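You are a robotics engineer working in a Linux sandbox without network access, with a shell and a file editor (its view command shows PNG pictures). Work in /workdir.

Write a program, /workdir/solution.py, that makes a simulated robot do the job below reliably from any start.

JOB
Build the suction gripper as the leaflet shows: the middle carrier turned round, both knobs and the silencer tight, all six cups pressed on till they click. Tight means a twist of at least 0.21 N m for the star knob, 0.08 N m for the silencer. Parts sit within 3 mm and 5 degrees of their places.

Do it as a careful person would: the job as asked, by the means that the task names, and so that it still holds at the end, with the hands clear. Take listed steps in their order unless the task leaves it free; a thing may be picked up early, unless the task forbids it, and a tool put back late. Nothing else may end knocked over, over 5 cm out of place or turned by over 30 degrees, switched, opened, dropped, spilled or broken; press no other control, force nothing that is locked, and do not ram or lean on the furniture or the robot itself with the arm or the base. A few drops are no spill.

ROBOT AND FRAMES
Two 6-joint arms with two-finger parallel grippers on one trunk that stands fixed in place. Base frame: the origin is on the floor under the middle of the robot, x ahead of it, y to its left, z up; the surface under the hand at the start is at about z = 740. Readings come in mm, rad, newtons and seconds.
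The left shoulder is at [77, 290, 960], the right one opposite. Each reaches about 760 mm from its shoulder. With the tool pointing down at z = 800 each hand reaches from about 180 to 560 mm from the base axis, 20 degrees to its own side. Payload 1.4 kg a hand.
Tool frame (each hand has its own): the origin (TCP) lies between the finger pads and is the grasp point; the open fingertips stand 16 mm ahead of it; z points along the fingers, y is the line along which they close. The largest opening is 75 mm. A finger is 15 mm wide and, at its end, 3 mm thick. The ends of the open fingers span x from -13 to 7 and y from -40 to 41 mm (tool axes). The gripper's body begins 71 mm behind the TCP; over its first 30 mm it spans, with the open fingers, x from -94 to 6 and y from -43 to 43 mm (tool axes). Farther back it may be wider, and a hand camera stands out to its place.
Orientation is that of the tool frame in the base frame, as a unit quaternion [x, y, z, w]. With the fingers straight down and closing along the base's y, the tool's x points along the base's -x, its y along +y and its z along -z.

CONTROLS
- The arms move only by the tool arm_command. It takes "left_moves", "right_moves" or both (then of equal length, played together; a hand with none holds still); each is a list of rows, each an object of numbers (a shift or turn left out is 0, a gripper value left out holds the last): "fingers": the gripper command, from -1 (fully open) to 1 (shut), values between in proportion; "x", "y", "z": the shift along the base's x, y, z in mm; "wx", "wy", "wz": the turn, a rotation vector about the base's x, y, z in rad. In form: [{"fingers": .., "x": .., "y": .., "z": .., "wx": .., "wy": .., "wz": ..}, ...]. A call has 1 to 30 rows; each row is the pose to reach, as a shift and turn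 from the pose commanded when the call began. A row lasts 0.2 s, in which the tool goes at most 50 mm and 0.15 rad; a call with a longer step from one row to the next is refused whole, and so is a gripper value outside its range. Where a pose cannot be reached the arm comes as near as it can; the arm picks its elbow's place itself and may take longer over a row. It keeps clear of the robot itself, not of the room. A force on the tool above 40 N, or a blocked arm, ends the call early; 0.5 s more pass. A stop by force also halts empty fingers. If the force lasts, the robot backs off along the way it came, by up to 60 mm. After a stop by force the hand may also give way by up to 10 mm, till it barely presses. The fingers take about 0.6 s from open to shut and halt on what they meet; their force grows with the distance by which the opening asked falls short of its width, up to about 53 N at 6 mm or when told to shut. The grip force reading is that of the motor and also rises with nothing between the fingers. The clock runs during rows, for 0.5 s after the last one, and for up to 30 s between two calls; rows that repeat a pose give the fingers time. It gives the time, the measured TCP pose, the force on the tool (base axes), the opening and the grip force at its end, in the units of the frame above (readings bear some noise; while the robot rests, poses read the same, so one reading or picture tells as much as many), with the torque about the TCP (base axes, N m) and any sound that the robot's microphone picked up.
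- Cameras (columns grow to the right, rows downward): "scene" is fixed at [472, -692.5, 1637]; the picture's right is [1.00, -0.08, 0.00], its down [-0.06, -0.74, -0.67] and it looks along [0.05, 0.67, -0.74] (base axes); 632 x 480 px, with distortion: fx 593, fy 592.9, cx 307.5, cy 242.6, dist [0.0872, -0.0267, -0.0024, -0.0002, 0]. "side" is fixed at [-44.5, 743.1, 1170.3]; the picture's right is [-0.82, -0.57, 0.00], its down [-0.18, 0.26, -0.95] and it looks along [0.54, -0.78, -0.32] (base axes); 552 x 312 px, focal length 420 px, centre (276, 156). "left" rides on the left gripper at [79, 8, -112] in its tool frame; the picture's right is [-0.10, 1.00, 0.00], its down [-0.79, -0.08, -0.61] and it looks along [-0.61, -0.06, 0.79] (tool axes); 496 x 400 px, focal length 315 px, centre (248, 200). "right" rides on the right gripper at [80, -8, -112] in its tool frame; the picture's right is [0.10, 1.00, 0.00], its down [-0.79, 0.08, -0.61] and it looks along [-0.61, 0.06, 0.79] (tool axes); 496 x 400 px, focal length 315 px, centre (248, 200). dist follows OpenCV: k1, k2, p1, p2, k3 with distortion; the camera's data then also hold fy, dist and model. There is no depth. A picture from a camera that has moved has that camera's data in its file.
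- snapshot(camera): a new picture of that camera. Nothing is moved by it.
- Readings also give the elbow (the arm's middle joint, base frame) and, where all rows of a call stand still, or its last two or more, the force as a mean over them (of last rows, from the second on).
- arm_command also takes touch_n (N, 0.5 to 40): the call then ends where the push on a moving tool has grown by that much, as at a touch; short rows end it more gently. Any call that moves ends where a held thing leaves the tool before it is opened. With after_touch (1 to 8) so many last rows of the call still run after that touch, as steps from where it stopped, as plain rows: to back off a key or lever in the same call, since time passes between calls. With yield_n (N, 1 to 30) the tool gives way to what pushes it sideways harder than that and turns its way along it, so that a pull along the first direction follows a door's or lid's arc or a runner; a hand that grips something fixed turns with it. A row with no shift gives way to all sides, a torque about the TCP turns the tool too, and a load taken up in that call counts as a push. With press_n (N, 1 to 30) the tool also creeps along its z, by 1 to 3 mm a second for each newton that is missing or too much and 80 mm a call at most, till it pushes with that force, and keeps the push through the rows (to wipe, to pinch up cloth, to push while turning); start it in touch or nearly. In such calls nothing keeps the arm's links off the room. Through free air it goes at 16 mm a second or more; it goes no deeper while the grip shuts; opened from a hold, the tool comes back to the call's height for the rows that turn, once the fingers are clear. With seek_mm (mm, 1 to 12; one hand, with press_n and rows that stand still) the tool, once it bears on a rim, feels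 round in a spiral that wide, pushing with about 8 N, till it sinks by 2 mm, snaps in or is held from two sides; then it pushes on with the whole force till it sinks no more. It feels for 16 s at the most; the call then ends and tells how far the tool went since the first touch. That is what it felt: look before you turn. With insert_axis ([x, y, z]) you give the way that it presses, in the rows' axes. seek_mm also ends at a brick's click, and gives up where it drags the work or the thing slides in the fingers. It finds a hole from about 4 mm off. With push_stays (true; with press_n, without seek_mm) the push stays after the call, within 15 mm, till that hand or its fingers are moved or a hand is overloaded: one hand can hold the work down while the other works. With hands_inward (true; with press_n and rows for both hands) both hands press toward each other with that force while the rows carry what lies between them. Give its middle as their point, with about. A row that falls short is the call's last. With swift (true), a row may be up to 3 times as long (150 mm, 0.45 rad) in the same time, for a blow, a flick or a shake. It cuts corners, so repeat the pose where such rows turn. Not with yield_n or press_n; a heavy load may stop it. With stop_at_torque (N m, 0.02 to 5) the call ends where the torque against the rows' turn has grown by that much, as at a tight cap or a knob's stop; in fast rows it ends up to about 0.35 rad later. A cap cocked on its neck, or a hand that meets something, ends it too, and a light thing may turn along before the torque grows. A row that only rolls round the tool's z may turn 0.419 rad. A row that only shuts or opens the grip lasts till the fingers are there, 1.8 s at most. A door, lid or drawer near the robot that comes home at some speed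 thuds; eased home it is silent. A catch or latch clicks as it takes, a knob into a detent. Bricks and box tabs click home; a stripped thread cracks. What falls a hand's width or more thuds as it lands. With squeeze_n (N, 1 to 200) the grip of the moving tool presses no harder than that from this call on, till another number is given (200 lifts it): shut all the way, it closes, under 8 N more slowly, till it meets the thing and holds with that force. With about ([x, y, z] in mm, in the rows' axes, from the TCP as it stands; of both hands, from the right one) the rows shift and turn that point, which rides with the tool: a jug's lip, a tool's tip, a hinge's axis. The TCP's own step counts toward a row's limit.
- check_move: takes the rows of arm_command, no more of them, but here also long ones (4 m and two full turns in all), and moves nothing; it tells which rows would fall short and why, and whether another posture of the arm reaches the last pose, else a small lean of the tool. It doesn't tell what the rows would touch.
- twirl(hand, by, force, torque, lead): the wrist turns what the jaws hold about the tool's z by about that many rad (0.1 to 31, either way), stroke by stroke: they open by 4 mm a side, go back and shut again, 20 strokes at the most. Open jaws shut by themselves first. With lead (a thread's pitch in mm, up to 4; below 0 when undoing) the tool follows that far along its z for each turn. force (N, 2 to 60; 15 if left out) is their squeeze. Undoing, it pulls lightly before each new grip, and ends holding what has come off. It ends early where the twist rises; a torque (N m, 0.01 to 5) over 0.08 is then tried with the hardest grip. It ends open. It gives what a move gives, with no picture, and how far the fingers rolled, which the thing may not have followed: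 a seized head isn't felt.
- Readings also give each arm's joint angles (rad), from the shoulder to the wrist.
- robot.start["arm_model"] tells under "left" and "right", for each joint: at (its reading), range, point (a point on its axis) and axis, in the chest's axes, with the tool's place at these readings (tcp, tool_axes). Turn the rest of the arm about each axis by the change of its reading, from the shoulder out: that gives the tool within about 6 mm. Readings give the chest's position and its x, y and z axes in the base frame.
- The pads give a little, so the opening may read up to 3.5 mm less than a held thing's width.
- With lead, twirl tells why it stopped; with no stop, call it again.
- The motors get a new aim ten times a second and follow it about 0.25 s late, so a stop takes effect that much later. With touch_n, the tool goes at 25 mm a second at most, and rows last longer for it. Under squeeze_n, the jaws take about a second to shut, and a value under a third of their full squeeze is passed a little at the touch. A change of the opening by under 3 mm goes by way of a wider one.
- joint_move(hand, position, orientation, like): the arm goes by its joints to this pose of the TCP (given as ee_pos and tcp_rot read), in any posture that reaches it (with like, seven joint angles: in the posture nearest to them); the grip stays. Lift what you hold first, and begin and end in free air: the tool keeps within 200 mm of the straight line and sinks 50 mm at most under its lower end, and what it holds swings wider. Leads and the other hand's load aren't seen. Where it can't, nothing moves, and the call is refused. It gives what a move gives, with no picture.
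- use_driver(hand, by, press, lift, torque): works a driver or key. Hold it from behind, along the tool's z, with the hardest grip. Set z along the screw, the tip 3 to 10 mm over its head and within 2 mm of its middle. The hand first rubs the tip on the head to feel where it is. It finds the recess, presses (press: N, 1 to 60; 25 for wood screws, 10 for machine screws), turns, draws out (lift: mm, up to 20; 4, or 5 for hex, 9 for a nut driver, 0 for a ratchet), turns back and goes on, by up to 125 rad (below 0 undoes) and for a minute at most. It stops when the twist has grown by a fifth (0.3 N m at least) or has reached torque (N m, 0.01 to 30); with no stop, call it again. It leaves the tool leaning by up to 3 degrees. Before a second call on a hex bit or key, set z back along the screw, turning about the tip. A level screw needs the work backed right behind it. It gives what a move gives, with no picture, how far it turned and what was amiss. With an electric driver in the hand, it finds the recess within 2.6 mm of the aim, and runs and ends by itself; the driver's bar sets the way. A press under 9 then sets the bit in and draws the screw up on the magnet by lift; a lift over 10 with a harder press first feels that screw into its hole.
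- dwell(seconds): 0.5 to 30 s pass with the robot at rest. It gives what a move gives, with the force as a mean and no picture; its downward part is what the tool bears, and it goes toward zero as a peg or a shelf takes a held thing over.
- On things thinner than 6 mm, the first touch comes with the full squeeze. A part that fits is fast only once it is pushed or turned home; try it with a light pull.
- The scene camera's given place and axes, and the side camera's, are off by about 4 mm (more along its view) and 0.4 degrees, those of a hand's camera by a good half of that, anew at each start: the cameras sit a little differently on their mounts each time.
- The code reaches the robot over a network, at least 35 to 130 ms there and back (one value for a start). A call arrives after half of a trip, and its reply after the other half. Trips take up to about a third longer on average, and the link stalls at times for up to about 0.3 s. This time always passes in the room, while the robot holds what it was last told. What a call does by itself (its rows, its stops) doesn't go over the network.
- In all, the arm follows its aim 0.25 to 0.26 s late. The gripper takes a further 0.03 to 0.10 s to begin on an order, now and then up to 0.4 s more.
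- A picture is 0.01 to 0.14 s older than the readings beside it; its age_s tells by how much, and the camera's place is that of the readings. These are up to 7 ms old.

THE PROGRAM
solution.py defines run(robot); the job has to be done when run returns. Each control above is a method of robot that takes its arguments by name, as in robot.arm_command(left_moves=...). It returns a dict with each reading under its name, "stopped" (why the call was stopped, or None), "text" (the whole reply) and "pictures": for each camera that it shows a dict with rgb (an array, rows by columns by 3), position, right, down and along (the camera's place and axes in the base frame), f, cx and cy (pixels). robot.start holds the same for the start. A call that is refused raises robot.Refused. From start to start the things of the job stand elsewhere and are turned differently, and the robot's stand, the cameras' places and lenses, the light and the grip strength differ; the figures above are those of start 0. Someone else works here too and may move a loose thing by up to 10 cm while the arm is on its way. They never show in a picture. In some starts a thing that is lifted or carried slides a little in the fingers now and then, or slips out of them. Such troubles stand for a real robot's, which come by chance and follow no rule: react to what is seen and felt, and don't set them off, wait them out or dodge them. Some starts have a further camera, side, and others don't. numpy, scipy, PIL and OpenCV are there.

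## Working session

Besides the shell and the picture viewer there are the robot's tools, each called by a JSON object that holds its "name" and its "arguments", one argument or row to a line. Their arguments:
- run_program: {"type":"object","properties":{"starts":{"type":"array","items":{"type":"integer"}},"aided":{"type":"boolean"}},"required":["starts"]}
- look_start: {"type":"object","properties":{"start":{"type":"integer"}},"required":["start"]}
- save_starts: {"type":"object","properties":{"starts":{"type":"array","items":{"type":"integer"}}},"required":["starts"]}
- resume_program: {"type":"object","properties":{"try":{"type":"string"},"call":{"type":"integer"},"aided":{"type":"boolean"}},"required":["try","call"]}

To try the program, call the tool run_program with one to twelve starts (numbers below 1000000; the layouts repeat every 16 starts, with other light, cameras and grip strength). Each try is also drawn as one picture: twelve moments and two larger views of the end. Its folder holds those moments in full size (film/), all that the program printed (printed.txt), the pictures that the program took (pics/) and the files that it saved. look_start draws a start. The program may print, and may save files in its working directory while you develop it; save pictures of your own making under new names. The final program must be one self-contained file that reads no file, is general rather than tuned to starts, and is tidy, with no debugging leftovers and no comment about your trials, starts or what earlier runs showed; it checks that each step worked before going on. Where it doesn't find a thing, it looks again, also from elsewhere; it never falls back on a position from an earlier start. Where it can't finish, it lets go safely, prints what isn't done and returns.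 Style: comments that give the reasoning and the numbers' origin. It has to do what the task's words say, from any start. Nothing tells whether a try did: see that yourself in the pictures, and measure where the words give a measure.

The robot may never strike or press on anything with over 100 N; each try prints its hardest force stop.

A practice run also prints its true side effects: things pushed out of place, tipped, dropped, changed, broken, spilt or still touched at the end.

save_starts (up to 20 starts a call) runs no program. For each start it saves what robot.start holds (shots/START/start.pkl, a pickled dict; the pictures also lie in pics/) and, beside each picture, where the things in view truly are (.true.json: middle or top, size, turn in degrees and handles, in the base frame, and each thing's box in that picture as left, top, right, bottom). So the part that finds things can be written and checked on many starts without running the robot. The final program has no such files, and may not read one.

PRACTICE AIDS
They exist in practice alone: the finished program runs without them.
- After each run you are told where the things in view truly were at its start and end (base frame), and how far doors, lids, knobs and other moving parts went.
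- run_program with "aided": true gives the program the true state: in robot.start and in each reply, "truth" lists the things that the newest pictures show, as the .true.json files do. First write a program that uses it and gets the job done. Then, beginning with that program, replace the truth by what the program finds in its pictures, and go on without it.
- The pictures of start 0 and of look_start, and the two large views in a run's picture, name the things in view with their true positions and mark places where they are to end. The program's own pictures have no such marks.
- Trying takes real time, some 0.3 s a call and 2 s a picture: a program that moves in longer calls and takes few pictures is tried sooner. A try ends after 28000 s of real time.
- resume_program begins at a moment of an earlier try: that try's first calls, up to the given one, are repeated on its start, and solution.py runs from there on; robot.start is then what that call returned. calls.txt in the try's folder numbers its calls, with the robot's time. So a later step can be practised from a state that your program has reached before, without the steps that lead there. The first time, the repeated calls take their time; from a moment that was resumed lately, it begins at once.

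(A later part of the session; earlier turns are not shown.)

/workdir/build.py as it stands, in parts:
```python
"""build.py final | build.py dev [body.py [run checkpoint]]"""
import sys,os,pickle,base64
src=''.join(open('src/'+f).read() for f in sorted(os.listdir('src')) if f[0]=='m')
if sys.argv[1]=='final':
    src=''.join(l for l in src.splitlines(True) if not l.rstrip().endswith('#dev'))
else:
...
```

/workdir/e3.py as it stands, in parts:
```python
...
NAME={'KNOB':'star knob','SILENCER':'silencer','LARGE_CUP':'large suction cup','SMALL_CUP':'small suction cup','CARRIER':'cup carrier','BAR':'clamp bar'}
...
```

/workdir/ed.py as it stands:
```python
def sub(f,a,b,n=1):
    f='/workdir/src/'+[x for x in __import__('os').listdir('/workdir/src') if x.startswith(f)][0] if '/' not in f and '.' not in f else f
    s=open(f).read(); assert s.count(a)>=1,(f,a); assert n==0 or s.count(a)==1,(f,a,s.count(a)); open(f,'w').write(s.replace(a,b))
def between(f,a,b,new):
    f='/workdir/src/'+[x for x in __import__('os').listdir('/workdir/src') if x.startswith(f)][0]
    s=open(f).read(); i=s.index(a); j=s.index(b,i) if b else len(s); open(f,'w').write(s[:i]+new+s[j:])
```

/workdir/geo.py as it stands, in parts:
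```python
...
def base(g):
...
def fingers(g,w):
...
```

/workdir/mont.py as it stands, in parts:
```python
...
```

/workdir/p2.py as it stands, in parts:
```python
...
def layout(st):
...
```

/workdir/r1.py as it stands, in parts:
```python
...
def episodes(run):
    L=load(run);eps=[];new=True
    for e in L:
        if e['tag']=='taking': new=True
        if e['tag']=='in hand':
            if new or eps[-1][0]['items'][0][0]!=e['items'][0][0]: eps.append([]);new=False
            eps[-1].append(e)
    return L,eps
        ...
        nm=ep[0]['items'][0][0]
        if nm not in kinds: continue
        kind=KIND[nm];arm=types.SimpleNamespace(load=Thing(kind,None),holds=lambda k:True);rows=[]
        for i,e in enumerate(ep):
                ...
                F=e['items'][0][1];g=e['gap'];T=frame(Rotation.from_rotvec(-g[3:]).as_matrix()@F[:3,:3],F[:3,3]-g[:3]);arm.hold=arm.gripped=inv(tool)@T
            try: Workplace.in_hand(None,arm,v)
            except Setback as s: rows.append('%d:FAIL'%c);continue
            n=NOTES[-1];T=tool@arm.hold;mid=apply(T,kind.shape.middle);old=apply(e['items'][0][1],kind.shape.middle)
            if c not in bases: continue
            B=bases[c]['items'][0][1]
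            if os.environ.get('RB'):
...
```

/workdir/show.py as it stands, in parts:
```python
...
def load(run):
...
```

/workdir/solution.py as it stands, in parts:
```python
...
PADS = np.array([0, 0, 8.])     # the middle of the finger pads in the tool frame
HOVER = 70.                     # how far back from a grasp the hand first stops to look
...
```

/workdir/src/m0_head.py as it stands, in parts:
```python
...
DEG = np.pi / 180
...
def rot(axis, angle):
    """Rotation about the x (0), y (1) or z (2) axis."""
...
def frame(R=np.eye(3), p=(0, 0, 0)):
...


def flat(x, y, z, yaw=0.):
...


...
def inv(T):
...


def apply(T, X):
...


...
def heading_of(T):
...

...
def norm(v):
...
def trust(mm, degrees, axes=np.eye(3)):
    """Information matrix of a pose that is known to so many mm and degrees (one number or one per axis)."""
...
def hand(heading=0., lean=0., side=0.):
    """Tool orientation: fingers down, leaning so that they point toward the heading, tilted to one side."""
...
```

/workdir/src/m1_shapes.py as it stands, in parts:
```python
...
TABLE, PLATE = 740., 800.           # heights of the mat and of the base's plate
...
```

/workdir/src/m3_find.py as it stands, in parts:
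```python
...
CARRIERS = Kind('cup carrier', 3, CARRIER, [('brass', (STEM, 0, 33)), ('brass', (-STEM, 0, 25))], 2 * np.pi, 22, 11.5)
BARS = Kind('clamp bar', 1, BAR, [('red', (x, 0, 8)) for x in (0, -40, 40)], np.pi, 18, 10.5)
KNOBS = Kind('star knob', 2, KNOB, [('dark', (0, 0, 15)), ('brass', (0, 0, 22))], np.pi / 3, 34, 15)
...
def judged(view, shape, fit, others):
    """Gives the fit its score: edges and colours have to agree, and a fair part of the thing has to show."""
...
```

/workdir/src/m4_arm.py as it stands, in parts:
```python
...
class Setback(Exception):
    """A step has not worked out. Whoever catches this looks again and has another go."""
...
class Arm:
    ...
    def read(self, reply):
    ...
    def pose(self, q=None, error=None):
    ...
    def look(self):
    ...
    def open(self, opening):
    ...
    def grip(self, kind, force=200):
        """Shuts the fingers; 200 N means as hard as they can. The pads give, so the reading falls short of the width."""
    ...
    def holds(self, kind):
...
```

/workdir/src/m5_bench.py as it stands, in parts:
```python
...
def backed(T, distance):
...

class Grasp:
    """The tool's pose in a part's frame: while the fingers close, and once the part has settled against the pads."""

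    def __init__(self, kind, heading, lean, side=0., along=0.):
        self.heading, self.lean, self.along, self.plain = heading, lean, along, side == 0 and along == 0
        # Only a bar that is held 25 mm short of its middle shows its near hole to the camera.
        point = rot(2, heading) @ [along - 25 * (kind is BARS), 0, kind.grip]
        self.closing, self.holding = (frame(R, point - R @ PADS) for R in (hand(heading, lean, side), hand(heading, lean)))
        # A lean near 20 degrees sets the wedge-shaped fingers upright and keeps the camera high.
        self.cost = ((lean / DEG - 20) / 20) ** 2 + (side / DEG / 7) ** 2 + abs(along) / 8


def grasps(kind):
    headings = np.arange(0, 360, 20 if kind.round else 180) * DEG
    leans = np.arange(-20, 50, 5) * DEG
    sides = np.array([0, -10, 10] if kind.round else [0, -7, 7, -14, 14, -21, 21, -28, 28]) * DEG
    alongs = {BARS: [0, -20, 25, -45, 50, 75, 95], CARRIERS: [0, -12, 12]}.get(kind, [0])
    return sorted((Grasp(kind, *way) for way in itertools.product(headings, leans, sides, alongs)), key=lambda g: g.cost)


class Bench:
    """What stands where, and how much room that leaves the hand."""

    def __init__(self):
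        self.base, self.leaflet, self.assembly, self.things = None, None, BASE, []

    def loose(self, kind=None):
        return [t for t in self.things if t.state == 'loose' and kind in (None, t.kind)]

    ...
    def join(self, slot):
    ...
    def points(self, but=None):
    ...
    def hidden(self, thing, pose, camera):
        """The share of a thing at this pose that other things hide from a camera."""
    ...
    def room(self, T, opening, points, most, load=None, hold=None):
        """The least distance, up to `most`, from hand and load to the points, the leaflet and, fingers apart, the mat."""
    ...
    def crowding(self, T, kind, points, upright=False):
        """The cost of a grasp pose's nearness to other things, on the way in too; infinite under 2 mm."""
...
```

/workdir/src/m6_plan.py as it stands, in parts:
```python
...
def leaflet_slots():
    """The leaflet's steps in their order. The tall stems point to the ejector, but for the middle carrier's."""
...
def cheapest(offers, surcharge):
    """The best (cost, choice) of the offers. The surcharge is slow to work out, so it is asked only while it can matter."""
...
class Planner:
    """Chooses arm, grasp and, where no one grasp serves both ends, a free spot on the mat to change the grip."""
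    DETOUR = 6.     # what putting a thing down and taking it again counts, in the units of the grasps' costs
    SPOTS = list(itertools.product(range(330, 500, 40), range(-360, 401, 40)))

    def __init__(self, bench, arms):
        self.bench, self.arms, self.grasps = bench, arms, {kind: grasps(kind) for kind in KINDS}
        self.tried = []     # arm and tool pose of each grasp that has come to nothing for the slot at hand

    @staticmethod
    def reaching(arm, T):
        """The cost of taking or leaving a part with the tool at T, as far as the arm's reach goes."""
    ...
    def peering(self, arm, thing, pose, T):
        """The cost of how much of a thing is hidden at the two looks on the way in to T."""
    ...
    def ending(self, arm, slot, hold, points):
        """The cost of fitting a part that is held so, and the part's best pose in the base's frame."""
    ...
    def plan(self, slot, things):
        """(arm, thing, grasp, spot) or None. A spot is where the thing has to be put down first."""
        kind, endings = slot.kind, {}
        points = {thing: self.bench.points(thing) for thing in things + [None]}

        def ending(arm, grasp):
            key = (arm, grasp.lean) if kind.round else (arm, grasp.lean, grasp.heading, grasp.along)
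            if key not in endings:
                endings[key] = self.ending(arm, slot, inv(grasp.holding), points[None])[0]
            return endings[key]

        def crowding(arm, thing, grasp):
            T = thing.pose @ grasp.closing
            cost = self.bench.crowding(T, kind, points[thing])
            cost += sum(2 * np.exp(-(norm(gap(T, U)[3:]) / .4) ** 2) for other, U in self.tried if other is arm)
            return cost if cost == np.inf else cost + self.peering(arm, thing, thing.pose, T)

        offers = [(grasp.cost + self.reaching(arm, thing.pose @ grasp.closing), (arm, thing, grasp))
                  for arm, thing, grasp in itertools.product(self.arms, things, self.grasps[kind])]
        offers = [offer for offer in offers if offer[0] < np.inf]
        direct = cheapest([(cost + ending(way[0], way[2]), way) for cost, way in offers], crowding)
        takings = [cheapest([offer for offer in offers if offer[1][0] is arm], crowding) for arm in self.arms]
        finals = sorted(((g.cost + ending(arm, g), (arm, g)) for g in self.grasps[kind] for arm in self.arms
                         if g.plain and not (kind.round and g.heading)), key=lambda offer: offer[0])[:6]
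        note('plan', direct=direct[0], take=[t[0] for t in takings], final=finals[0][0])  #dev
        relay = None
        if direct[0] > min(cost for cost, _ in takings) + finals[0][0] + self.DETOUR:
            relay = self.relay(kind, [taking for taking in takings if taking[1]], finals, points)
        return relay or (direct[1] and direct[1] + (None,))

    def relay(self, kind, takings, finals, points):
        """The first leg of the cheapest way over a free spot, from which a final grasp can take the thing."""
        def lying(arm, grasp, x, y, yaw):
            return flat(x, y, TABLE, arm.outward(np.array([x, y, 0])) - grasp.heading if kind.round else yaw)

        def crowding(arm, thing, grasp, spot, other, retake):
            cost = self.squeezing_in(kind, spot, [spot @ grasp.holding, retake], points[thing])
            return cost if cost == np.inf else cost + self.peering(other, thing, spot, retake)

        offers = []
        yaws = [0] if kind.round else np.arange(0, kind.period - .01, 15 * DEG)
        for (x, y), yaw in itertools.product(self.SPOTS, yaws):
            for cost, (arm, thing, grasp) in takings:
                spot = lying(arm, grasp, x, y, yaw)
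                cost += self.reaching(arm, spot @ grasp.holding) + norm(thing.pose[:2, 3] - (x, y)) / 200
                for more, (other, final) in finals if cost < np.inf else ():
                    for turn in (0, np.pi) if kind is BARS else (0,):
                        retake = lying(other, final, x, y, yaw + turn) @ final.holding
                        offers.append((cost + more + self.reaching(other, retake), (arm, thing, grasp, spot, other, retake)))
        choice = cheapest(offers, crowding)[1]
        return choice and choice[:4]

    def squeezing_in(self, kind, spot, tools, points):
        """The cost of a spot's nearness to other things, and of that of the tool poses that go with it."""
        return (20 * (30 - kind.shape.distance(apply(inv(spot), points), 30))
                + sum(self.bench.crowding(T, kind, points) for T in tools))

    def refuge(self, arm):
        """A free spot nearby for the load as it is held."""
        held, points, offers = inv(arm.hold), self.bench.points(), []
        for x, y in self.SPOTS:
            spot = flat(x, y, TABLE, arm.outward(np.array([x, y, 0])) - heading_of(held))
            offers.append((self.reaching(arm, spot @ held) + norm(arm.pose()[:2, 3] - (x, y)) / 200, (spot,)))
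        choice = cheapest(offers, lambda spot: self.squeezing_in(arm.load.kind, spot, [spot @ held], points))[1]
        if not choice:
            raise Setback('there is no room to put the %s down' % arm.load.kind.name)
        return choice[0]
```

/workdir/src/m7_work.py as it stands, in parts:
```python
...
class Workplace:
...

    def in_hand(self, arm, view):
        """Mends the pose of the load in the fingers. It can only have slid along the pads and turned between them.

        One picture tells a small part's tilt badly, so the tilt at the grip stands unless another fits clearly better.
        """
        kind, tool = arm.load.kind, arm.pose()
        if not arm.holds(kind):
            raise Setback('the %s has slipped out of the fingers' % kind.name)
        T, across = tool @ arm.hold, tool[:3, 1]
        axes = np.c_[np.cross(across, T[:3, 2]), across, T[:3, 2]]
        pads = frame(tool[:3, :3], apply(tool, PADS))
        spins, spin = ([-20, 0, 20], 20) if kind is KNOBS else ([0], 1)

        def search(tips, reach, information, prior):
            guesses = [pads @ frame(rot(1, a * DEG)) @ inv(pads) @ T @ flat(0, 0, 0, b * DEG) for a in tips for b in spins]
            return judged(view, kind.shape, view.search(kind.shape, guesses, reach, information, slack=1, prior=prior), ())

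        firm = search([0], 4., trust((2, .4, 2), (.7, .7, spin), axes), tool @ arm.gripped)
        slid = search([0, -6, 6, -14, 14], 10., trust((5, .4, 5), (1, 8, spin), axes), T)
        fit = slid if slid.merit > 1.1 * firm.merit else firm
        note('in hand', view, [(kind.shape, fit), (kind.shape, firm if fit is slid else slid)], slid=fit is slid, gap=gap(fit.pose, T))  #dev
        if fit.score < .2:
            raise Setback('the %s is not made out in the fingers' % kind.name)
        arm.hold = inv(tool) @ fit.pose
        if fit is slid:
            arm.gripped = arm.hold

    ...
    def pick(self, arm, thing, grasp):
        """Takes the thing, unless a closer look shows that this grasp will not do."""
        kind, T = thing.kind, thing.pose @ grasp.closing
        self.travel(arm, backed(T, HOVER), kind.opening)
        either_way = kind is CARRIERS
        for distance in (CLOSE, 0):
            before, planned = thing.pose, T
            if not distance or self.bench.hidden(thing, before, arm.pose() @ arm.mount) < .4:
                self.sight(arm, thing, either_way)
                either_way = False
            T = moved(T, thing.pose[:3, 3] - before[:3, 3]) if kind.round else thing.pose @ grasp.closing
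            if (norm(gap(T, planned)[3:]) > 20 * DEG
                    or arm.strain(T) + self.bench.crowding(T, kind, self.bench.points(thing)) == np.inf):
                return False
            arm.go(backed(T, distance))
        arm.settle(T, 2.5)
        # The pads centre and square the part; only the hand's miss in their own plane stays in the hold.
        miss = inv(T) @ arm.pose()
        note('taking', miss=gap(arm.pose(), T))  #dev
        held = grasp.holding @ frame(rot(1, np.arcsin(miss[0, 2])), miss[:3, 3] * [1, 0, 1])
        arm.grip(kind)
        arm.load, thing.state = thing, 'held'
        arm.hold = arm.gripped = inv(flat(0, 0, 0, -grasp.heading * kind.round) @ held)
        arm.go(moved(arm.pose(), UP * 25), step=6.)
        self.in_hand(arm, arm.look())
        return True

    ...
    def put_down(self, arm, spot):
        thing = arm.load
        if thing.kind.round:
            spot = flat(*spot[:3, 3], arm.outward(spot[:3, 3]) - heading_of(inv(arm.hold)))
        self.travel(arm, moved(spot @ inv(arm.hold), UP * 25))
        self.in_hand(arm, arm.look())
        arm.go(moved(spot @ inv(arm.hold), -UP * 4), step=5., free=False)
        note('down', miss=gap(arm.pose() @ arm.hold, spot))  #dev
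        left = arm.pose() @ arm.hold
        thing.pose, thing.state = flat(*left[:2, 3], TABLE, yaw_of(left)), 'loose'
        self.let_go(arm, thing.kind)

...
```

View /workdir/v/a.png

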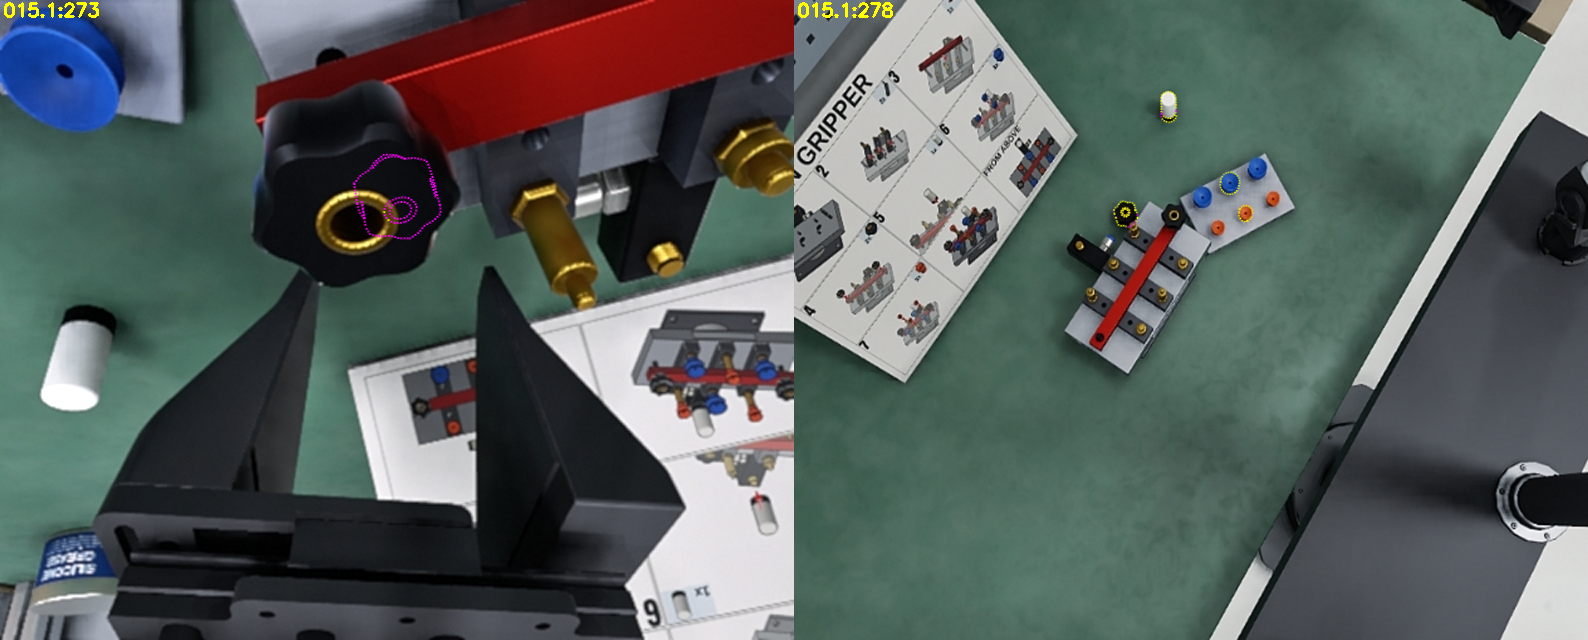

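```bash
cd /workdir; export OMP_NUM_THREADS=1; cat > p4.py <<'E'
import dv
from p2 import *
N=[]
dv.note=lambda *a,**k:N.append(k)
for st in map(int,sys.argv[1:]):
    arms,b=layout(st);P=Planner(b,arms);slots=leaflet_slots()
    for s in slots[:4]: s.thing=b.loose(s.kind)[0];b.join(s)
    out=[]
    for t in b.loose(KNOBS):
        o=[x for x in b.loose(KNOBS) if x is not t][0];keep=o.pose;row='%d %d:'%tuple(t.pose[:2,3])
        for mounted in(0,1):
            if mounted: o.pose,o.state=b.base@slots[4].pose,'mounted'
            p=P.plan(slots[4+mounted],[t])
            if p:
                a,_,g,spot=p;T=t.pose@g.closing
                row+=' [%.0f/%.0f l%d s%d hid %.1f %.1f room %.0f]'%(min(N[-1]['take']),min(99,N[-1]['direct']),round(g.lean/DEG),round(np.arcsin(g.closing[2,1])/DEG),*[b.hidden(t,t.pose,backed(T,d)@a.mount) for d in(HOVER,CLOSE)],min(b.room(backed(T,d),48,b.points(t),20) for d in(0,15,35,70)))
            else: row+=' NONE'
        o.pose,o.state=keep,'loose';out.append(row)
    print(st,' | '.join(out))
E
python3 p4.py 0 1 2 3 4 5 6 7 > /tmp/a1.txt 2>&1 & python3 p4.py 8 9 10 11 12 13 14 15 > /tmp/a2.txt 2>&1; wait; cat /tmp/a1.txt /tmp/a2.txt
```

```text
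0 539 -184: [0/0 l20 s0 hid 0.0 0.0 room 20] [0/6 l40 s0 hid 0.0 0.0 room 12] | 568 -117: [0/1 l30 s0 hid 0.0 0.0 room 11] [0/6 l40 s0 hid 0.0 0.0 room 14]
1 581 -54: [38/38 l20 s10 hid 1.0 1.0 room 3] [38/99 l20 s10 hid 1.0 1.0 room 3] | 654 -146: [1/3 l35 s0 hid 0.0 0.0 room 20] [1/6 l40 s0 hid 0.0 0.0 room 13]
2 620 -96: [1/2 l30 s0 hid 0.0 0.0 room 14] [1/6 l40 s0 hid 0.0 0.0 room 20] | 696 -215: [2/8 l45 s0 hid 0.0 0.0 room 20] [2/8 l45 s0 hid 0.0 0.0 room 20]
3 505 -141: [0/0 l20 s0 hid 0.0 0.0 room 10] [0/6 l40 s0 hid 0.0 0.0 room 17] | 573 -243: [0/0 l20 s0 hid 0.0 0.0 room 20] [0/6 l40 s0 hid 0.0 0.0 room 18]
4 600 -73: [5/5 l25 s10 hid 0.0 0.0 room 9] [5/12 l25 s10 hid 0.0 0.0 room 9] | 673 -217: [1/4 l35 s0 hid 0.0 0.0 room 15] [1/6 l40 s0 hid 0.0 0.0 room 11]
5 606 -86: [1/3 l30 s10 hid 0.0 0.0 room 17] [1/6 l40 s0 hid 0.0 0.0 room 14] | 610 -155: [0/0 l25 s0 hid 0.0 0.0 room 20] [0/6 l40 s0 hid 0.0 0.0 room 20]
6 612 -65: [4/4 l30 s10 hid 0.0 0.0 room 11] [4/11 l30 s10 hid 0.0 0.0 room 11] | 532 -179: [0/0 l20 s0 hid 0.0 0.0 room 20] [0/6 l40 s0 hid 0.0 0.0 room 20]
7 689 -150: [3/10 l45 s0 hid 0.0 0.0 room 13] [2/9 l45 s0 hid 0.0 0.0 room 20] | 635 -153: [1/2 l30 s0 hid 0.0 0.0 room 20] [1/6 l40 s0 hid 0.0 0.0 room 20]
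8 658 -50: [2/10 l45 s0 hid 0.0 0.0 room 9] [2/10 l45 s0 hid 0.0 0.0 room 20] | 529 -176: [0/0 l20 s0 hid 0.0 0.0 room 20] [0/6 l40 s0 hid 0.0 0.0 room 15]
9 583 -87: [6/6 l20 s10 hid 0.0 0.0 room 7] [6/14 l20 s10 hid 0.0 0.0 room 7] | 586 -219: [0/0 l20 s0 hid 0.0 0.0 room 16] [0/6 l40 s0 hid 0.0 0.0 room 20]
10 581 -74: [10/21 l-20 s10 hid 0.0 0.0 room 6] [10/99 l-20 s10 hid 0.0 0.0 room 6] | 526 -132: [0/0 l25 s0 hid 0.0 0.0 room 12] [1/6 l40 s0 hid 0.0 0.0 room 17]
11 561 -131: [0/0 l20 s0 hid 0.0 0.0 room 11] [0/6 l40 s0 hid 0.0 0.0 room 18] | 590 -207: [0/0 l20 s0 hid 0.0 0.0 room 20] [0/6 l40 s0 hid 0.0 0.0 room 20]
12 548 -168: [0/0 l20 s0 hid 0.0 0.0 room 14] [0/6 l20 s0 hid 0.0 0.0 room 14] | 632 -82: [1/3 l35 s0 hid 0.0 0.0 room 14] [1/7 l40 s0 hid 0.0 0.0 room 20]
13 610 -39: [13/15 l35 s10 hid 0.0 0.0 room 2] [13/20 l35 s10 hid 0.0 0.0 room 2] | 630 -183: [0/1 l30 s0 hid 0.0 0.0 room 20] [0/6 l40 s0 hid 0.0 0.0 room 16]
14 568 -137: [0/0 l20 s0 hid 0.0 0.0 room 17] [0/6 l40 s0 hid 0.0 0.0 room 20] | 639 -184: [1/1 l30 s0 hid 0.0 0.0 room 20] [1/6 l40 s0 hid 0.0 0.0 room 20]
15 544 -101: [1/6 l40 s0 hid 0.0 0.0 room 12] [3/9 l40 s-10 hid 0.0 0.0 room 8] | 581 -236: [0/0 l20 s0 hid 0.0 0.0 room 20] [0/6 l40 s0 hid 0.0 0.0 room 18]
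```

```bash
cd /workdir; export OMP_NUM_THREADS=1; cat > p5.py <<'E'
import dv
from p2 import *
for st in map(int,sys.argv[1:]):
    arms,b=layout(st);P=Planner(b,arms);slots=leaflet_slots();a=arms[1]
    if st==1: print(a.links.limits/DEG)
    t=max(b.loose(KNOBS),key=lambda t:t.pose[1,3]);t.pose=flat(*t.pose[:3,3]);b.base=flat(500,30,800)
    for stage in(0,1):
        if stage:
            for s in slots[:4]: s.thing=b.loose(s.kind)[0];b.join(s)
        pts=b.points(t);rows=[]
        for h,l,s in itertools.product(range(0,360,10),range(-40,60,5),(-20,-10,0,10,20)):
            g=Grasp(KNOBS,h*DEG,l*DEG,s*DEG);T=t.pose@g.closing;r=P.reaching(a,T)
            if r>8: continue
            c=b.crowding(T,KNOBS,pts)
            if c<np.inf: rows.append((round(r+c+P.peering(a,t,t.pose,T),1),h,l,s,round(r,1),round(12-(12*c)**.5),round(P.peering(a,t,t.pose,T))))
        print(st,t.pose[:2,3],'stage',stage,len(rows),[tuple(map(float,r)) for r in sorted(rows)[:5]],'\n      side<=10',[tuple(map(float,r)) for r in sorted(rows) if abs(r[3])<=10][:4])
E
python3 p5.py 1 10 > /tmp/a1.txt 2>&1 & python3 p5.py 13 9 > /tmp/a2.txt 2>&1; wait; cat /tmp/a1.txt /tmp/a2.txt | sed 's/\.0\b//g'
```

```text
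[[-148.   -88.   -11.7 -254.2  -88.  -118. ]
 [ 173.   118.   161.3  -78.2   88.   118. ]]
1 [581. -54.] stage 0 24 [(6.4, 290, -30, 20, 1.8, 5, 1), (10.5, 290, -25, 20, 0.5, 2, 2), (27, 350, 20, 20, 0, 9, 26), (27.2, 0, 20, 20, 0.1, 8, 26), (27.3, 10, 20, 20, 2.2, 7, 23)] 
      side<=10 [(30.6, 0, 20, 10, 3.2, 8, 26), (31.3, 0, 25, 10, 0, 4, 26), (32.1, 350, 25, 10, 0, 3, 26), (32.9, 350, 20, 10, 2.5, 5, 26)]
1 [581. -54.] stage 1 14 [(6.4, 290, -30, 20, 1.8, 5, 1), (10.5, 290, -25, 20, 0.5, 2, 2), (27, 350, 20, 20, 0, 9, 26), (27.4, 350, 15, 20, 1.5, 10, 26), (27.9, 0, 20, 20, 0.1, 7, 26)] 
      side<=10 [(35.8, 350, 20, 10, 2.5, 3, 26)]
10 [581. -74.] stage 0 83 [(0.7, 290, -25, 20, 0.1, 12, 1), (2.3, 280, -25, 10, 2.1, 11, 0), (2.4, 280, -20, 10, 1.8, 9, 0), (3.2, 280, -30, 10, 2.7, 10, 0), (3.2, 290, -20, 20, 0, 12, 3)] 
      side<=10 [(2.3, 280, -25, 10, 2.1, 11, 0), (2.4, 280, -20, 10, 1.8, 9, 0), (3.2, 280, -30, 10, 2.7, 10, 0), (4.2, 280, -15, 10, 1.8, 7, 0)]
10 [581. -74.] stage 1 63 [(0.7, 290, -25, 20, 0.1, 12, 1), (2.3, 280, -25, 10, 2.1, 11, 0), (2.4, 280, -20, 10, 1.8, 9, 0), (3.2, 280, -30, 10, 2.7, 10, 0), (3.2, 290, -20, 20, 0, 12, 3)] 
      side<=10 [(2.3, 280, -25, 10, 2.1, 11, 0), (2.4, 280, -20, 10, 1.8, 9, 0), (3.2, 280, -30, 10, 2.7, 10, 0), (4.2, 280, -15, 10, 1.8, 7, 0)]
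13 [610. -39.] stage 0 21 [(1.4, 40, 40, 20, 0.9, 10, 0), (1.5, 30, 35, 20, 1.5, 12, 0), (2.2, 30, 40, 20, 0, 8, 1), (4, 50, 45, 20, 1.3, 6, 0), (4.2, 40, 35, 10, 2.6, 8, 0)] 
      side<=10 [(4.2, 40, 35, 10, 2.6, 8, 0), (5.1, 30, 35, 10, 0.5, 9, 4), (5.6, 40, 40, 10, 0, 4, 0), (6.6, 50, 40, 10, 1.5, 4, 0)]
13 [610. -39.] stage 1 14 [(1.4, 40, 40, 20, 0.9, 10, 0), (2.4, 30, 35, 20, 1.5, 9, 0), (4, 50, 45, 20, 1.3, 6, 0), (4.3, 30, 40, 20, 0, 5, 1), (5.6, 40, 40, 10, 0, 4, 0)] 
      side<=10 [(5.6, 40, 40, 10, 0, 4, 0), (6.6, 50, 40, 10, 1.5, 4, 0), (7.4, 40, 35, 10, 2.6, 4, 0), (10.2, 30, 35, 10, 0.5, 3, 4)]
9 [583. -87.] stage 0 128 [(0, 0, 20, 20, 0, 12, 0), (0, 270, -10, 10, 0, 11, 0), (0.1, 350, 20, 20, 0, 11, 0), (0.5, 350, 20, 10, 0.5, 12, 0), (0.6, 270, -15, 20, 0, 11, 1)] 
      side<=10 [(0, 270, -10, 10, 0, 11, 0), (0.5, 350, 20, 10, 0.5, 12, 0), (1.2, 270, -5, 10, 0.3, 9, 0), (1.4, 0, 20, 10, 1.1, 10, 0)]
9 [583. -87.] stage 1 106 [(0, 0, 20, 20, 0, 12, 0), (0, 270, -10, 10, 0, 11, 0), (0.1, 350, 20, 20, 0, 11, 0), (0.5, 350, 20, 10, 0.5, 12, 0), (0.6, 270, -15, 20, 0, 11, 1)] 
      side<=10 [(0, 270, -10, 10, 0, 11, 0), (0.5, 350, 20, 10, 0.5, 12, 0), (1.2, 270, -5, 10, 0.3, 9, 0), (1.4, 0, 20, 10, 1.1, 10, 0)]
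```

```bash
cd /workdir; export OMP_NUM_THREADS=1; cat > t10.py <<'E'
from e3 import *
for run in sys.argv[1:]:
    L=load(run);calls={e['call']:e for e in L if e['tag']=='call'};plan=None;w=None
    for e in L:
        if e['tag']=='plan' and 'tilt' in e: plan=e;n=0
        if e['tag']=='grip' and not e.get('quiet'): w=e['width']
        if e['tag']=='in hand' and plan and abs(plan['tilt'])>1 and n<2:
            n+=1;nm,T=e['items'][0][:2];ts=[t for t in calls[e['pic'][0]]['reply'].get('truth',[]) if t['name']==NAME[nm]]
            t=min(ts,key=lambda t:norm(T[:3,3]-t['centre']),default={})
            print(run,e['call'],nm,'lean %.0f side %.0f'%(plan['lean'],plan['tilt']),'width %.1f'%w,'true tilt',t.get('tilt'),'model tilt %.0f'%(np.arccos(T[2,2])/DEG),'score %.2f'%e['items'][0][4])
E
python3 t10.py $(ls runs | tail -n 16)
```

```text
008_start0 112 CARRIER lean 5 side -21 width 23.4 true tilt 16 model tilt 17 score 0.44
008_start0 114 CARRIER lean 5 side -21 width 23.4 true tilt 0 model tilt 1 score 0.46
008_start9 173 BAR lean 25 side 14 width 17.3 true tilt 8 model tilt 17 score 0.72
008_start9 175 BAR lean 25 side 14 width 17.3 true tilt 9 model tilt 1 score 0.73
015_start0 116 CARRIER lean 10 side -21 width 23.3 true tilt 18 model tilt 18 score 0.52
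015_start0 118 CARRIER lean 10 side -21 width 23.3 true tilt 1 model tilt 1 score 0.59
015_start1 123 BAR lean 30 side 7 width 17.4 true tilt 6 model tilt 6 score 0.76
015_start1 125 BAR lean 30 side 7 width 17.4 true tilt 1 model tilt 0 score 0.71
015_start3 105 CARRIER lean 15 side -14 width 21.9 true tilt 12 model tilt 12 score 0.60
015_start3 107 CARRIER lean 15 side -14 width 21.9 true tilt 1 model tilt 1 score 0.63
015_start3 127 BAR lean 25 side 14 width 17.5 true tilt 6 model tilt 13 score 0.79
015_start3 129 BAR lean 25 side 14 width 17.5 true tilt 7 model tilt 1 score 0.69
015_start4 98 CARRIER lean 35 side -7 width 21.8 true tilt 8 model tilt 8 score 0.69
015_start4 100 CARRIER lean 35 side -7 width 21.8 true tilt 1 model tilt 1 score 0.66
015_start4 260 KNOB lean 45 side 10 width 33.4 true tilt 2 model tilt 13 score 0.17
015_start4 264 KNOB lean 45 side 10 width 33.4 true tilt 9 model tilt 6 score 0.26
015_start5 161 BAR lean 30 side 21 width 17.5 true tilt 13 model tilt 22 score 0.75
015_start5 163 BAR lean 30 side 21 width 17.5 true tilt 8 model tilt 1 score 0.63
```

```bash
cd /workdir; grep -vE ' s0 .*end' /tmp/plans.txt | grep -v layout | sed -E 's/^ +(left|right|middle) //; s/\|.* (s-?[0-9]+) a-?[0-9]+ (end|->).*/\1 \2/' | sort | uniq -c; grep -E 'cup' /tmp/plans.txt | grep -E ' s-?10|->' | cut -c1-140; grep silencer /tmp/plans.txt | cut -c1-140; grep 'clamp' /tmp/plans.txt | cut -c1-140
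```

```text
      1    clamp bar s-14 end
      6    clamp bar s14 end
      5    clamp bar s7 end
      3 carrier s-14 end
      1 carrier s-21 end
      1 carrier s-7 end
   silencer | r h-21 l40 s0 a0 end 6.8 h31 first -14 screw left l35 50 | 0s
   silencer | r h-33 l40 s0 a0 end 6.7 h31 first -14 screw left l35 50 | 0s
   silencer | r h-13 l45 s0 a0 end 7.3 h11 first 0 screw left l35 50 | 0s
   silencer | r h-83 l40 s0 a0 end 5.8 h31 first -14 screw left l35 50 | 0s
   silencer | r h-18 l40 s0 a0 end 6.2 h31 first -14 screw left l35 50 | 0s
   silencer | r h-81 l40 s0 a0 end 5.8 h31 first -14 screw left l35 50 | 0s
   silencer | r h-74 l40 s0 a0 end 6.2 h31 first -14 screw left l35 50 | 0s
   silencer | r h-59 l40 s0 a0 end 6.7 h31 first -14 screw left l35 50 | 0s
   silencer | r h-51 l40 s0 a0 end 6.8 h31 first -14 screw left l35 50 | 1s
   silencer | r h-5 l40 s0 a0 end 5.8 h31 first -14 screw left l35 50 | 0s
   silencer | r h0 l30 s0 a0 -> 370 -80 -64 l h-64 l40 s0 a0 end 0.0 h-26 first -40 screw left l40 80 | 2s
   silencer | r h-88 l40 s0 a0 end 6.2 h31 first -14 screw left l35 50 | 0s
   silencer | r h-35 l40 s0 a0 end 5.8 h31 first -14 screw left l35 50 | 0s
   silencer | r h-49 l40 s0 a0 end 6.8 h31 first -14 screw left l35 50 | 0s
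   silencer | r h-31 l40 s0 a0 end 5.8 h31 first -14 screw left l35 50 | 1s
   silencer | r h-88 l20 s0 a0 -> 330 -80 39 l h-120 l40 s0 a0 end 0.0 h-26 first -40 screw left l40 79 | 2s
   clamp bar | l h-83 l25 s0 a0 end 0.8 h-90 | 1s
   clamp bar | l h-76 l25 s7 a0 end 0.8 h-90 | 1s
   clamp bar | l h-98 l25 s7 a0 end 0.8 h-90 | 1s
   clamp bar | l h-93 l25 s14 a0 end 0.8 h-90 | 1s
   clamp bar | l h-67 l25 s0 a0 end 0.8 h-90 | 1s
   clamp bar | l h-91 l25 s14 a0 end 0.8 h-90 | 1s
   clamp bar | l h-88 l25 s7 a0 end 0.8 h-90 | 1s
   clamp bar | l h-87 l25 s14 a0 end 0.8 h-90 | 1s
   clamp bar | l h-88 l25 s7 a0 end 0.8 h-90 | 1s
   clamp bar | l h-78 l35 s14 a0 end 1.6 h-90 | 1s
   clamp bar | l h-76 l25 s14 a0 end 0.8 h-90 | 1s
   clamp bar | l h-108 l20 s14 a0 end 1.1 h-90 | 1s
   clamp bar | l h90 l20 s-14 a0 end 1.1 h-90 | 1s
   clamp bar | l h-57 l25 s0 a0 end 0.8 h-90 | 0s
   clamp bar | l h-90 l20 s7 a0 end 1.0 h-90 | 1s
   clamp bar | l h72 l20 s0 a0 end 1.1 h-90 | 1s
```

```bash
cd /workdir; export OMP_NUM_THREADS=1; python3 - <<'E'
from ed import *
between('m5','class Grasp:','class Bench:','''class Grasp:
    """The tool's pose in a part's frame: while the fingers close, and once the part has settled against the pads."""

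    def __init__(self, kind, heading, lean, side=0., along=0.):
        self.heading, self.lean, self.side, self.along = heading, lean, side, along
        # Only a bar that is held 25 mm short of its middle shows its near hole to the camera.
        point = rot(2, heading) @ [along - 25 * (kind is BARS), 0, kind.grip]
        self.closing, self.holding = (frame(R, point - R @ PADS) for R in (hand(heading, lean, side), hand(heading, lean)))
        # A lean near 20 degrees sets the wedge-shaped fingers upright and keeps the camera high.
        self.cost = ((lean / DEG - 20) / 20) ** 2 + (side / DEG / 7) ** 2 + abs(along) / 8


def grasps(kind):
    headings = np.arange(0, 360, 10 if kind is KNOBS else 20 if kind.round else 180) * DEG
    leans = np.arange(-30, 50, 5) * DEG
    sides = np.array([0, -10, 10, -20, 20] if kind.round else [0, -7, 7, -14, 14, -21, 21, -28, 28]) * DEG
    alongs = {BARS: [0, -20, 25, -45, 50, 75, 95], CARRIERS: [0, -12, 12]}.get(kind, [0])
    return sorted((Grasp(kind, *way) for way in itertools.product(headings, leans, sides, alongs)), key=lambda g: g.cost)


''')
sub('m6','if g.plain and not (kind.round and g.heading))','if not (g.side or g.along or kind.round and g.heading))')
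sub('m6','''        def ending(arm, grasp):
''','''        def ending(arm, grasp):
            if kind.round and grasp.side:       # it may hang askew between two points of its rim
                return np.inf
''')
sub('m6','DETOUR = 6. ','DETOUR = 4.5')
between('m7','    def in_hand(','        fit = slid if','''    def in_hand(self, arm, view, slant=0.):
        """Mends the pose of the load in the fingers. It can only have slid along the pads and turned between them,
        or, if they came at a slant, have stayed as it stood.

        One picture tells a small part's tilt badly, so the tilt at the grip stands unless another fits clearly better.
        """
        kind, tool = arm.load.kind, arm.pose()
        if not arm.holds(kind):
            raise Setback('the %s has slipped out of the fingers' % kind.name)
        T, across = tool @ arm.hold, tool[:3, 1]
        ahead = np.cross(across, T[:3, 2]) / norm(np.cross(across, T[:3, 2]))
        axes = np.c_[ahead, across, np.cross(ahead, across)]
        pads = frame(axes, apply(tool, PADS))
        spins, spin = ([-20, 0, 20], 20) if kind is KNOBS else ([0], 1)

        def search(turns, reach, information, prior):
            guesses = [pads @ frame(R) @ inv(pads) @ T @ flat(0, 0, 0, a * DEG) for R in turns for a in spins]
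            return judged(view, kind.shape, view.search(kind.shape, guesses, reach, information, slack=1, prior=prior), ())

        firm = search([np.eye(3)], 4., trust((2, .4, 2), (.7, .7, spin), axes), tool @ arm.gripped)
        turns = [rot(1, a * DEG) for a in (0, -6, 6, -14, 14)] + [rot(0, -a) for a in (slant / 2, slant) if a]
        slid = search(turns, 10., trust((5, .4, 5), (1 + abs(slant) / DEG, 8, spin), axes), T)
''')
sub('m7','''        self.in_hand(arm, arm.look())
        return True''','''        self.in_hand(arm, arm.look(), grasp.side)
        return True''')
sub('m7','if not distance or self.bench.hidden(thing, before, arm.pose() @ arm.mount) < .4:','if either_way and not distance or self.bench.hidden(thing, before, arm.pose() @ arm.mount) < .4:')
s=open('r1.py').read()
s=s.replace("        if e['tag']=='taking': new=True\n","        if e['tag']=='taking': new=True\n        if e['tag']=='plan' and 'tilt' in e: tilt=e['tilt']*DEG\n        if e['tag']=='in hand': e['slant']=tilt*new if 'tilt' in dir() else 0\n")
s=s.replace("Workplace.in_hand(None,arm,v)","Workplace.in_hand(None,arm,v,e['slant'])").replace("        if nm not in kinds: continue\n","        if nm not in kinds or (os.environ.get('SL') and not ep[0]['slant']): continue\n")
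s=s.replace("            if c not in bases: continue\n","            if os.environ.get('SL') and i<2: print('   ',c,'slant %.0f slid %d tilt %.0f'%(e['slant']/DEG,n[2]['slid'],np.arccos(T[2,2])/DEG),[(round(f.share,2),round(f.score,2)) for _,f in n[1]])\n            if c not in bases: continue\n")
open('r1.py','w').write(s)
E
SL=1 python3 r1.py KNOB,BAR,CARRIER 015_start0 015_start1 015_start3 015_start4 015_start5 | sed 's/np.float64//g'
```

```text
    116 slant -21 slid 0 tilt 18 [(0.75, (0.55)), (0.75, (0.55))]
    118 slant -0 slid 0 tilt 1 [(0.78, (0.59)), (0.78, (0.59))]
015.0  116 CARRIER   left  n= 5 along  -0.3 ±0.2 (old   0.2) side  0.5 up -0.1 slid 0.00 tilt 0.6 true 0.6 ray 44 share 0.77 score 0.60
    123 slant 7 slid 0 tilt 6 [(0.83, (0.82)), (0.84, (0.81))]
    125 slant 0 slid 0 tilt 0 [(0.76, (0.72)), (0.78, (0.74))]
015.1  123 BAR       left  n= 3 along   1.6 ±0.2 (old   1.5) side -0.2 up -0.6 slid 0.00 tilt 0.6 true 0.7 ray 65 share 0.78 score 0.74
    105 slant -14 slid 0 tilt 12 [(0.77, (0.64)), (0.77, (0.64))]
    107 slant -0 slid 0 tilt 1 [(0.76, (0.64)), (0.76, (0.64))]
015.3  105 CARRIER   left  n= 3 along  -0.4 ±0.3 (old   0.3) side  0.3 up  0.3 slid 0.00 tilt 0.5 true 0.3 ray 52 share 0.78 score 0.66
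    127 slant 14 slid 0 tilt 12 [(0.78, (0.77)), (0.81, (0.78))]
    129 slant 0 slid 0 tilt 1 [(0.74, (0.73)), (0.76, (0.74))]
015.3  127 BAR       left  n= 5 along   0.8 ±0.3 (old   0.9) side  0.8 up -0.3 slid 0.00 tilt 0.6 true 5.4 ray 60 share 0.75 score 0.73
    98 slant -7 slid 0 tilt 8 [(0.75, (0.72)), (0.73, (0.7))]
    100 slant -0 slid 0 tilt 1 [(0.69, (0.66)), (0.7, (0.67))]
015.4   98 CARRIER   left  n= 3 along  -1.3 ±0.7 (old  -1.0) side  0.4 up  0.0 slid 0.00 tilt 0.9 true 0.7 ray 74 share 0.64 score 0.61
    260 slant 10 slid 1 tilt 4 [(0.63, (0.28)), (0.44, (0.18))]
    264 slant 0 slid 0 tilt 7 [(0.74, (0.42)), (0.74, (0.42))]
    161 slant 21 slid 0 tilt 22 [(0.74, (0.73)), (0.79, (0.76))]
    163 slant 0 slid 0 tilt 1 [(0.72, (0.7)), (0.71, (0.7))]
015.5  161 BAR       left  n= 3 along   0.3 ±0.2 (old   0.4) side  0.6 up -0.2 slid 0.00 tilt 0.4 true 7.7 ray 63 share 0.70 score 0.68
CARRIER rms of episode medians [0.71, 0.33, 0.23, 0.47]
BAR rms of episode medians [1.09, 0.61, 0.4, 1.04]
```

```bash
cd /workdir; export OMP_NUM_THREADS=1; (python3 p3.py 1 > /tmp/a1.txt 2>&1 & python3 p3.py 13 > /tmp/a2.txt 2>&1; wait); cat /tmp/a1.txt /tmp/a2.txt | cut -c1-140; python3 build.py dev
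```

```text
layout 1
   right carrier | l h-29 l30 s0 a0 end 0.8 h0 | 1s
   middle carrier | l h-8 l20 s0 a0 -> 490 240 74 l h-104 l20 s0 a0 end 0.0 h0 | 2s
   left carrier | l h-9 l25 s0 a0 end 1.0 h0 | 0s
   clamp bar | l h-76 l25 s7 a0 end 0.8 h-90 | 1s
   right knob | r h18 l35 s0 a0 end 2.0 h28 first -84 screw right l20 169 | 2s
   left knob | NONE | 2s
   silencer | r h6 l25 s0 a0 -> 370 -80 -64 l h-64 l40 s0 a0 end 0.0 h-26 first -40 screw left l40 80 | 1s
   left large cup | r h99 l30 s0 a0 end 0.1 h43 | 5s
   middle large cup | r h60 l35 s0 a0 end 0.0 h34 | 4s
   right large cup | r h-59 l15 s0 a0 end 0.0 h34 | 2s
   left small cup | l h-59 l35 s0 a0 end 0.0 h-24 | 6s
   middle small cup | r h60 l30 s0 a0 end 0.0 h39 | 5s
   right small cup | r h60 l30 s0 a0 end 0.0 h29 | 4s
layout 13
   right carrier | l h-9 l30 s0 a0 end 0.8 h0 | 1s
   middle carrier | l h-13 l20 s0 a0 -> 450 240 74 l h-104 l20 s0 a0 end 0.0 h0 | 2s
   left carrier | l h11 l25 s0 a0 end 1.0 h0 | 0s
   clamp bar | l h-57 l25 s0 a0 end 0.8 h-90 | 1s
   right knob | r h-8 l30 s0 a0 end 0.5 h28 first -84 screw right l20 169 | 2s
   left knob | r h49 l40 s10 a0 -> 370 -40 -130 l h-110 l20 s0 a0 end 0.0 h-22 first -89 screw left l20 179 | 4s
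   silencer | r h-30 l25 s0 a0 -> 330 -240 -47 l h-67 l35 s0 a0 end 2.1 h-26 first -25 screw left l35 50 | 1s
   left large cup | l h-13 l30 s0 a0 end 0.0 h-28 | 6s
   middle large cup | r h-53 l35 s0 a0 end 0.0 h34 | 5s
   right large cup | r h-13 l15 s0 a0 end 0.0 h34 | 3s
   left small cup | l h-53 l30 s0 a0 end 0.0 h-24 | 10s
   middle small cup | r h-53 l30 s0 a0 end 0.0 h39 | 6s
   right small cup | r h-53 l30 s0 a0 end 0.0 h29 | 3s
```

```bash
cd /workdir; export OMP_NUM_THREADS=1; python3 - <<'E'
from ed import *
sub('m5','''        self.closing, self.holding = (frame(R, point - R @ PADS) for R in (hand(heading, lean, side), hand(heading, lean)))
''','''        # A round part has no front, and the pads turn a star till each meets two lobes: it is held as at heading 0.
        self.closing, self.holding = (frame(R, point - R @ PADS)
                                      for R in (hand(heading, lean, side), hand(0 if kind.round else heading, lean)))
''')
sub('m7','''        held = grasp.holding @ frame(rot(1, np.arcsin(miss[0, 2])), miss[:3, 3] * [1, 0, 1])
        arm.grip(kind)
''','''        arm.grip(kind)
''')
sub('m7','inv(flat(0, 0, 0, -grasp.heading * kind.round) @ held)','inv(grasp.holding @ frame(rot(1, np.arcsin(miss[0, 2])), miss[:3, 3] * [1, 0, 1]))')
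sub('m7','''        if thing.kind.round:
            spot = flat(*spot[:3, 3], arm.outward(spot[:3, 3]) - heading_of(inv(arm.hold)))
''','''        if thing.kind.round:
            spot = spot @ flat(0, 0, 0, -heading_of(inv(arm.hold)))
''')
between('m6','    def relay(','    def squeezing_in','''    def spots(self, arm, kind, held, near):
        """(cost, spot) for all ways to leave a part with the tool at `held` in its frame, best close to a point."""
        for x, y in self.SPOTS:
            outward = arm.outward(np.array([x, y, 0])) - heading_of(held)
            for turn in np.arange(-180, 180, 45 if kind.round else 15) * DEG:
                spot = flat(x, y, TABLE, outward + turn)
                cost = self.reaching(arm, spot @ held) + abs(turn) * kind.round + norm(near[:2] - (x, y)) / 200
                if cost < np.inf:
                    yield cost, spot

    def relay(self, kind, takings, finals, points):
        """The first leg of the cheapest way over a free spot, from which a final grasp can take the thing."""
        def crowding(arm, thing, grasp, spot, other, retake):
            cost = self.squeezing_in(kind, spot, [spot @ grasp.holding, retake], points[thing])
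            return cost if cost == np.inf else cost + self.peering(other, thing, spot, retake)

        offers = []
        for _, (arm, thing, grasp) in takings:
            for (cost, spot), (more, (other, final)) in itertools.product(
                    self.spots(arm, kind, grasp.holding, thing.pose[:3, 3]), finals):
                retake = (flat(*spot[:3, 3], other.outward(spot[:3, 3])) if kind.round else spot) @ final.holding
                offers.append((_ + cost + more + self.reaching(other, retake), (arm, thing, grasp, spot, other, retake)))
        choice = cheapest(offers, crowding)[1]
        return choice and choice[:4]

'''.replace('for _, (arm','for first, (arm').replace('(_ + cost','(first + cost'))
between('m6','    def refuge(',None,'''    def refuge(self, arm):
        """A free spot nearby for the load as it is held."""
        kind, held, points = arm.load.kind, inv(arm.hold), self.bench.points()
        held = flat(0, 0, 0, -heading_of(held) * kind.round) @ held
        offers = [(cost, (spot,)) for cost, spot in self.spots(arm, kind, held, arm.pose()[:3, 3])]
        choice = cheapest(offers, lambda spot: self.squeezing_in(kind, spot, [spot @ held], points))[1]
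        if not choice:
            raise Setback('there is no room to put the %s down' % kind.name)
        return choice[0]
''')
E
(python3 p3.py 1 5 > /tmp/a1.txt 2>&1 & python3 p3.py 10 12 > /tmp/a2.txt 2>&1; wait); cat /tmp/a1.txt /tmp/a2.txt | cut -c1-140 | grep -v cup
```

```text
layout 1
   right carrier | l h-29 l30 s0 a0 end 0.8 h0 | 1s
   middle carrier | l h-8 l20 s0 a0 -> 410 240 -99 l h80 l20 s0 a0 end 0.0 h0 | 4s
   left carrier | l h-9 l25 s0 a0 end 1.0 h0 | 1s
   clamp bar | l h-76 l25 s7 a0 end 0.8 h-90 | 1s
   right knob | r h18 l35 s0 a0 end 2.0 h28 first -84 screw right l20 169 | 3s
   left knob | r h-67 l-30 s20 a0 -> 330 -160 72 l h-97 l20 s0 a0 end 0.0 h-22 first -89 screw left l20 179 | 6s
   silencer | r h6 l25 s0 a0 -> 370 -80 35 l h-104 l35 s0 a0 end 2.1 h-26 first -25 screw left l35 50 | 3s
layout 5
   right carrier | l h6 l30 s0 a0 end 0.8 h0 | 1s
   middle carrier | l h2 l20 s0 a0 -> 450 240 -98 l h81 l20 s0 a0 end 0.0 h0 | 3s
   left carrier | l h-24 l25 s0 a0 end 1.0 h0 | 1s
   clamp bar | l h-91 l25 s14 a0 end 0.8 h-90 | 1s
   right knob | r h13 l25 s0 a0 end 0.0 h28 first -84 screw right l20 169 | 2s
   left knob | r h67 l40 s0 a0 -> 370 -80 35 l h35 l20 s0 a0 end 0.0 h-22 first -89 screw left l20 179 | 3s
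   silencer | r h-81 l20 s0 a0 -> 330 -240 12 l h-67 l35 s0 a0 end 2.1 h-26 first -25 screw left l35 50 | 2s
layout 10
   right carrier | l h-2 l30 s0 a0 end 0.8 h0 | 1s
   middle carrier | l h35 l20 s0 a0 -> 370 240 -100 l h79 l20 s0 a0 end 0.0 h0 | 5s
   left carrier | l h6 l25 s0 a0 end 1.0 h0 | 1s
   clamp bar | l h-76 l25 s14 a0 end 0.8 h-90 | 1s
   right knob | r h94 l25 s0 a0 end 0.0 h28 first -84 screw right l20 169 | 4s
   left knob | r h-81 l-25 s10 a0 -> 330 -80 84 l h-135 l20 s0 a0 end 0.0 h-22 first -89 screw left l20 179 | 7s
   silencer | r h0 l30 s0 a0 -> 370 -80 35 l h-104 l35 s0 a0 end 2.1 h-26 first -25 screw left l35 50 | 3s
layout 12
   right carrier | l h15 l30 s0 a0 end 0.8 h0 | 1s
   middle carrier | l h-31 l20 s0 a0 -> 490 280 -92 l h87 l20 s0 a0 end 0.0 h0 | 3s
   left carrier | l h20 l25 s0 a0 end 1.0 h0 | 0s
   clamp bar | l h90 l20 s-14 a0 end 1.1 h-90 | 1s
   right knob | r h-40 l20 s0 a0 end 0.0 h28 first -84 screw right l20 169 | 2s
   left knob | r h15 l35 s0 a0 -> 370 -80 35 l h35 l20 s0 a0 end 0.0 h-22 first -89 screw left l20 179 | 3s
   silencer | r h4 l30 s0 a0 -> 330 -240 12 l h-67 l35 s0 a0 end 2.1 h-26 first -25 screw left l35 50 | 1s
```

```bash
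cd /workdir; python3 build.py dev
```

```text
(no output)
```

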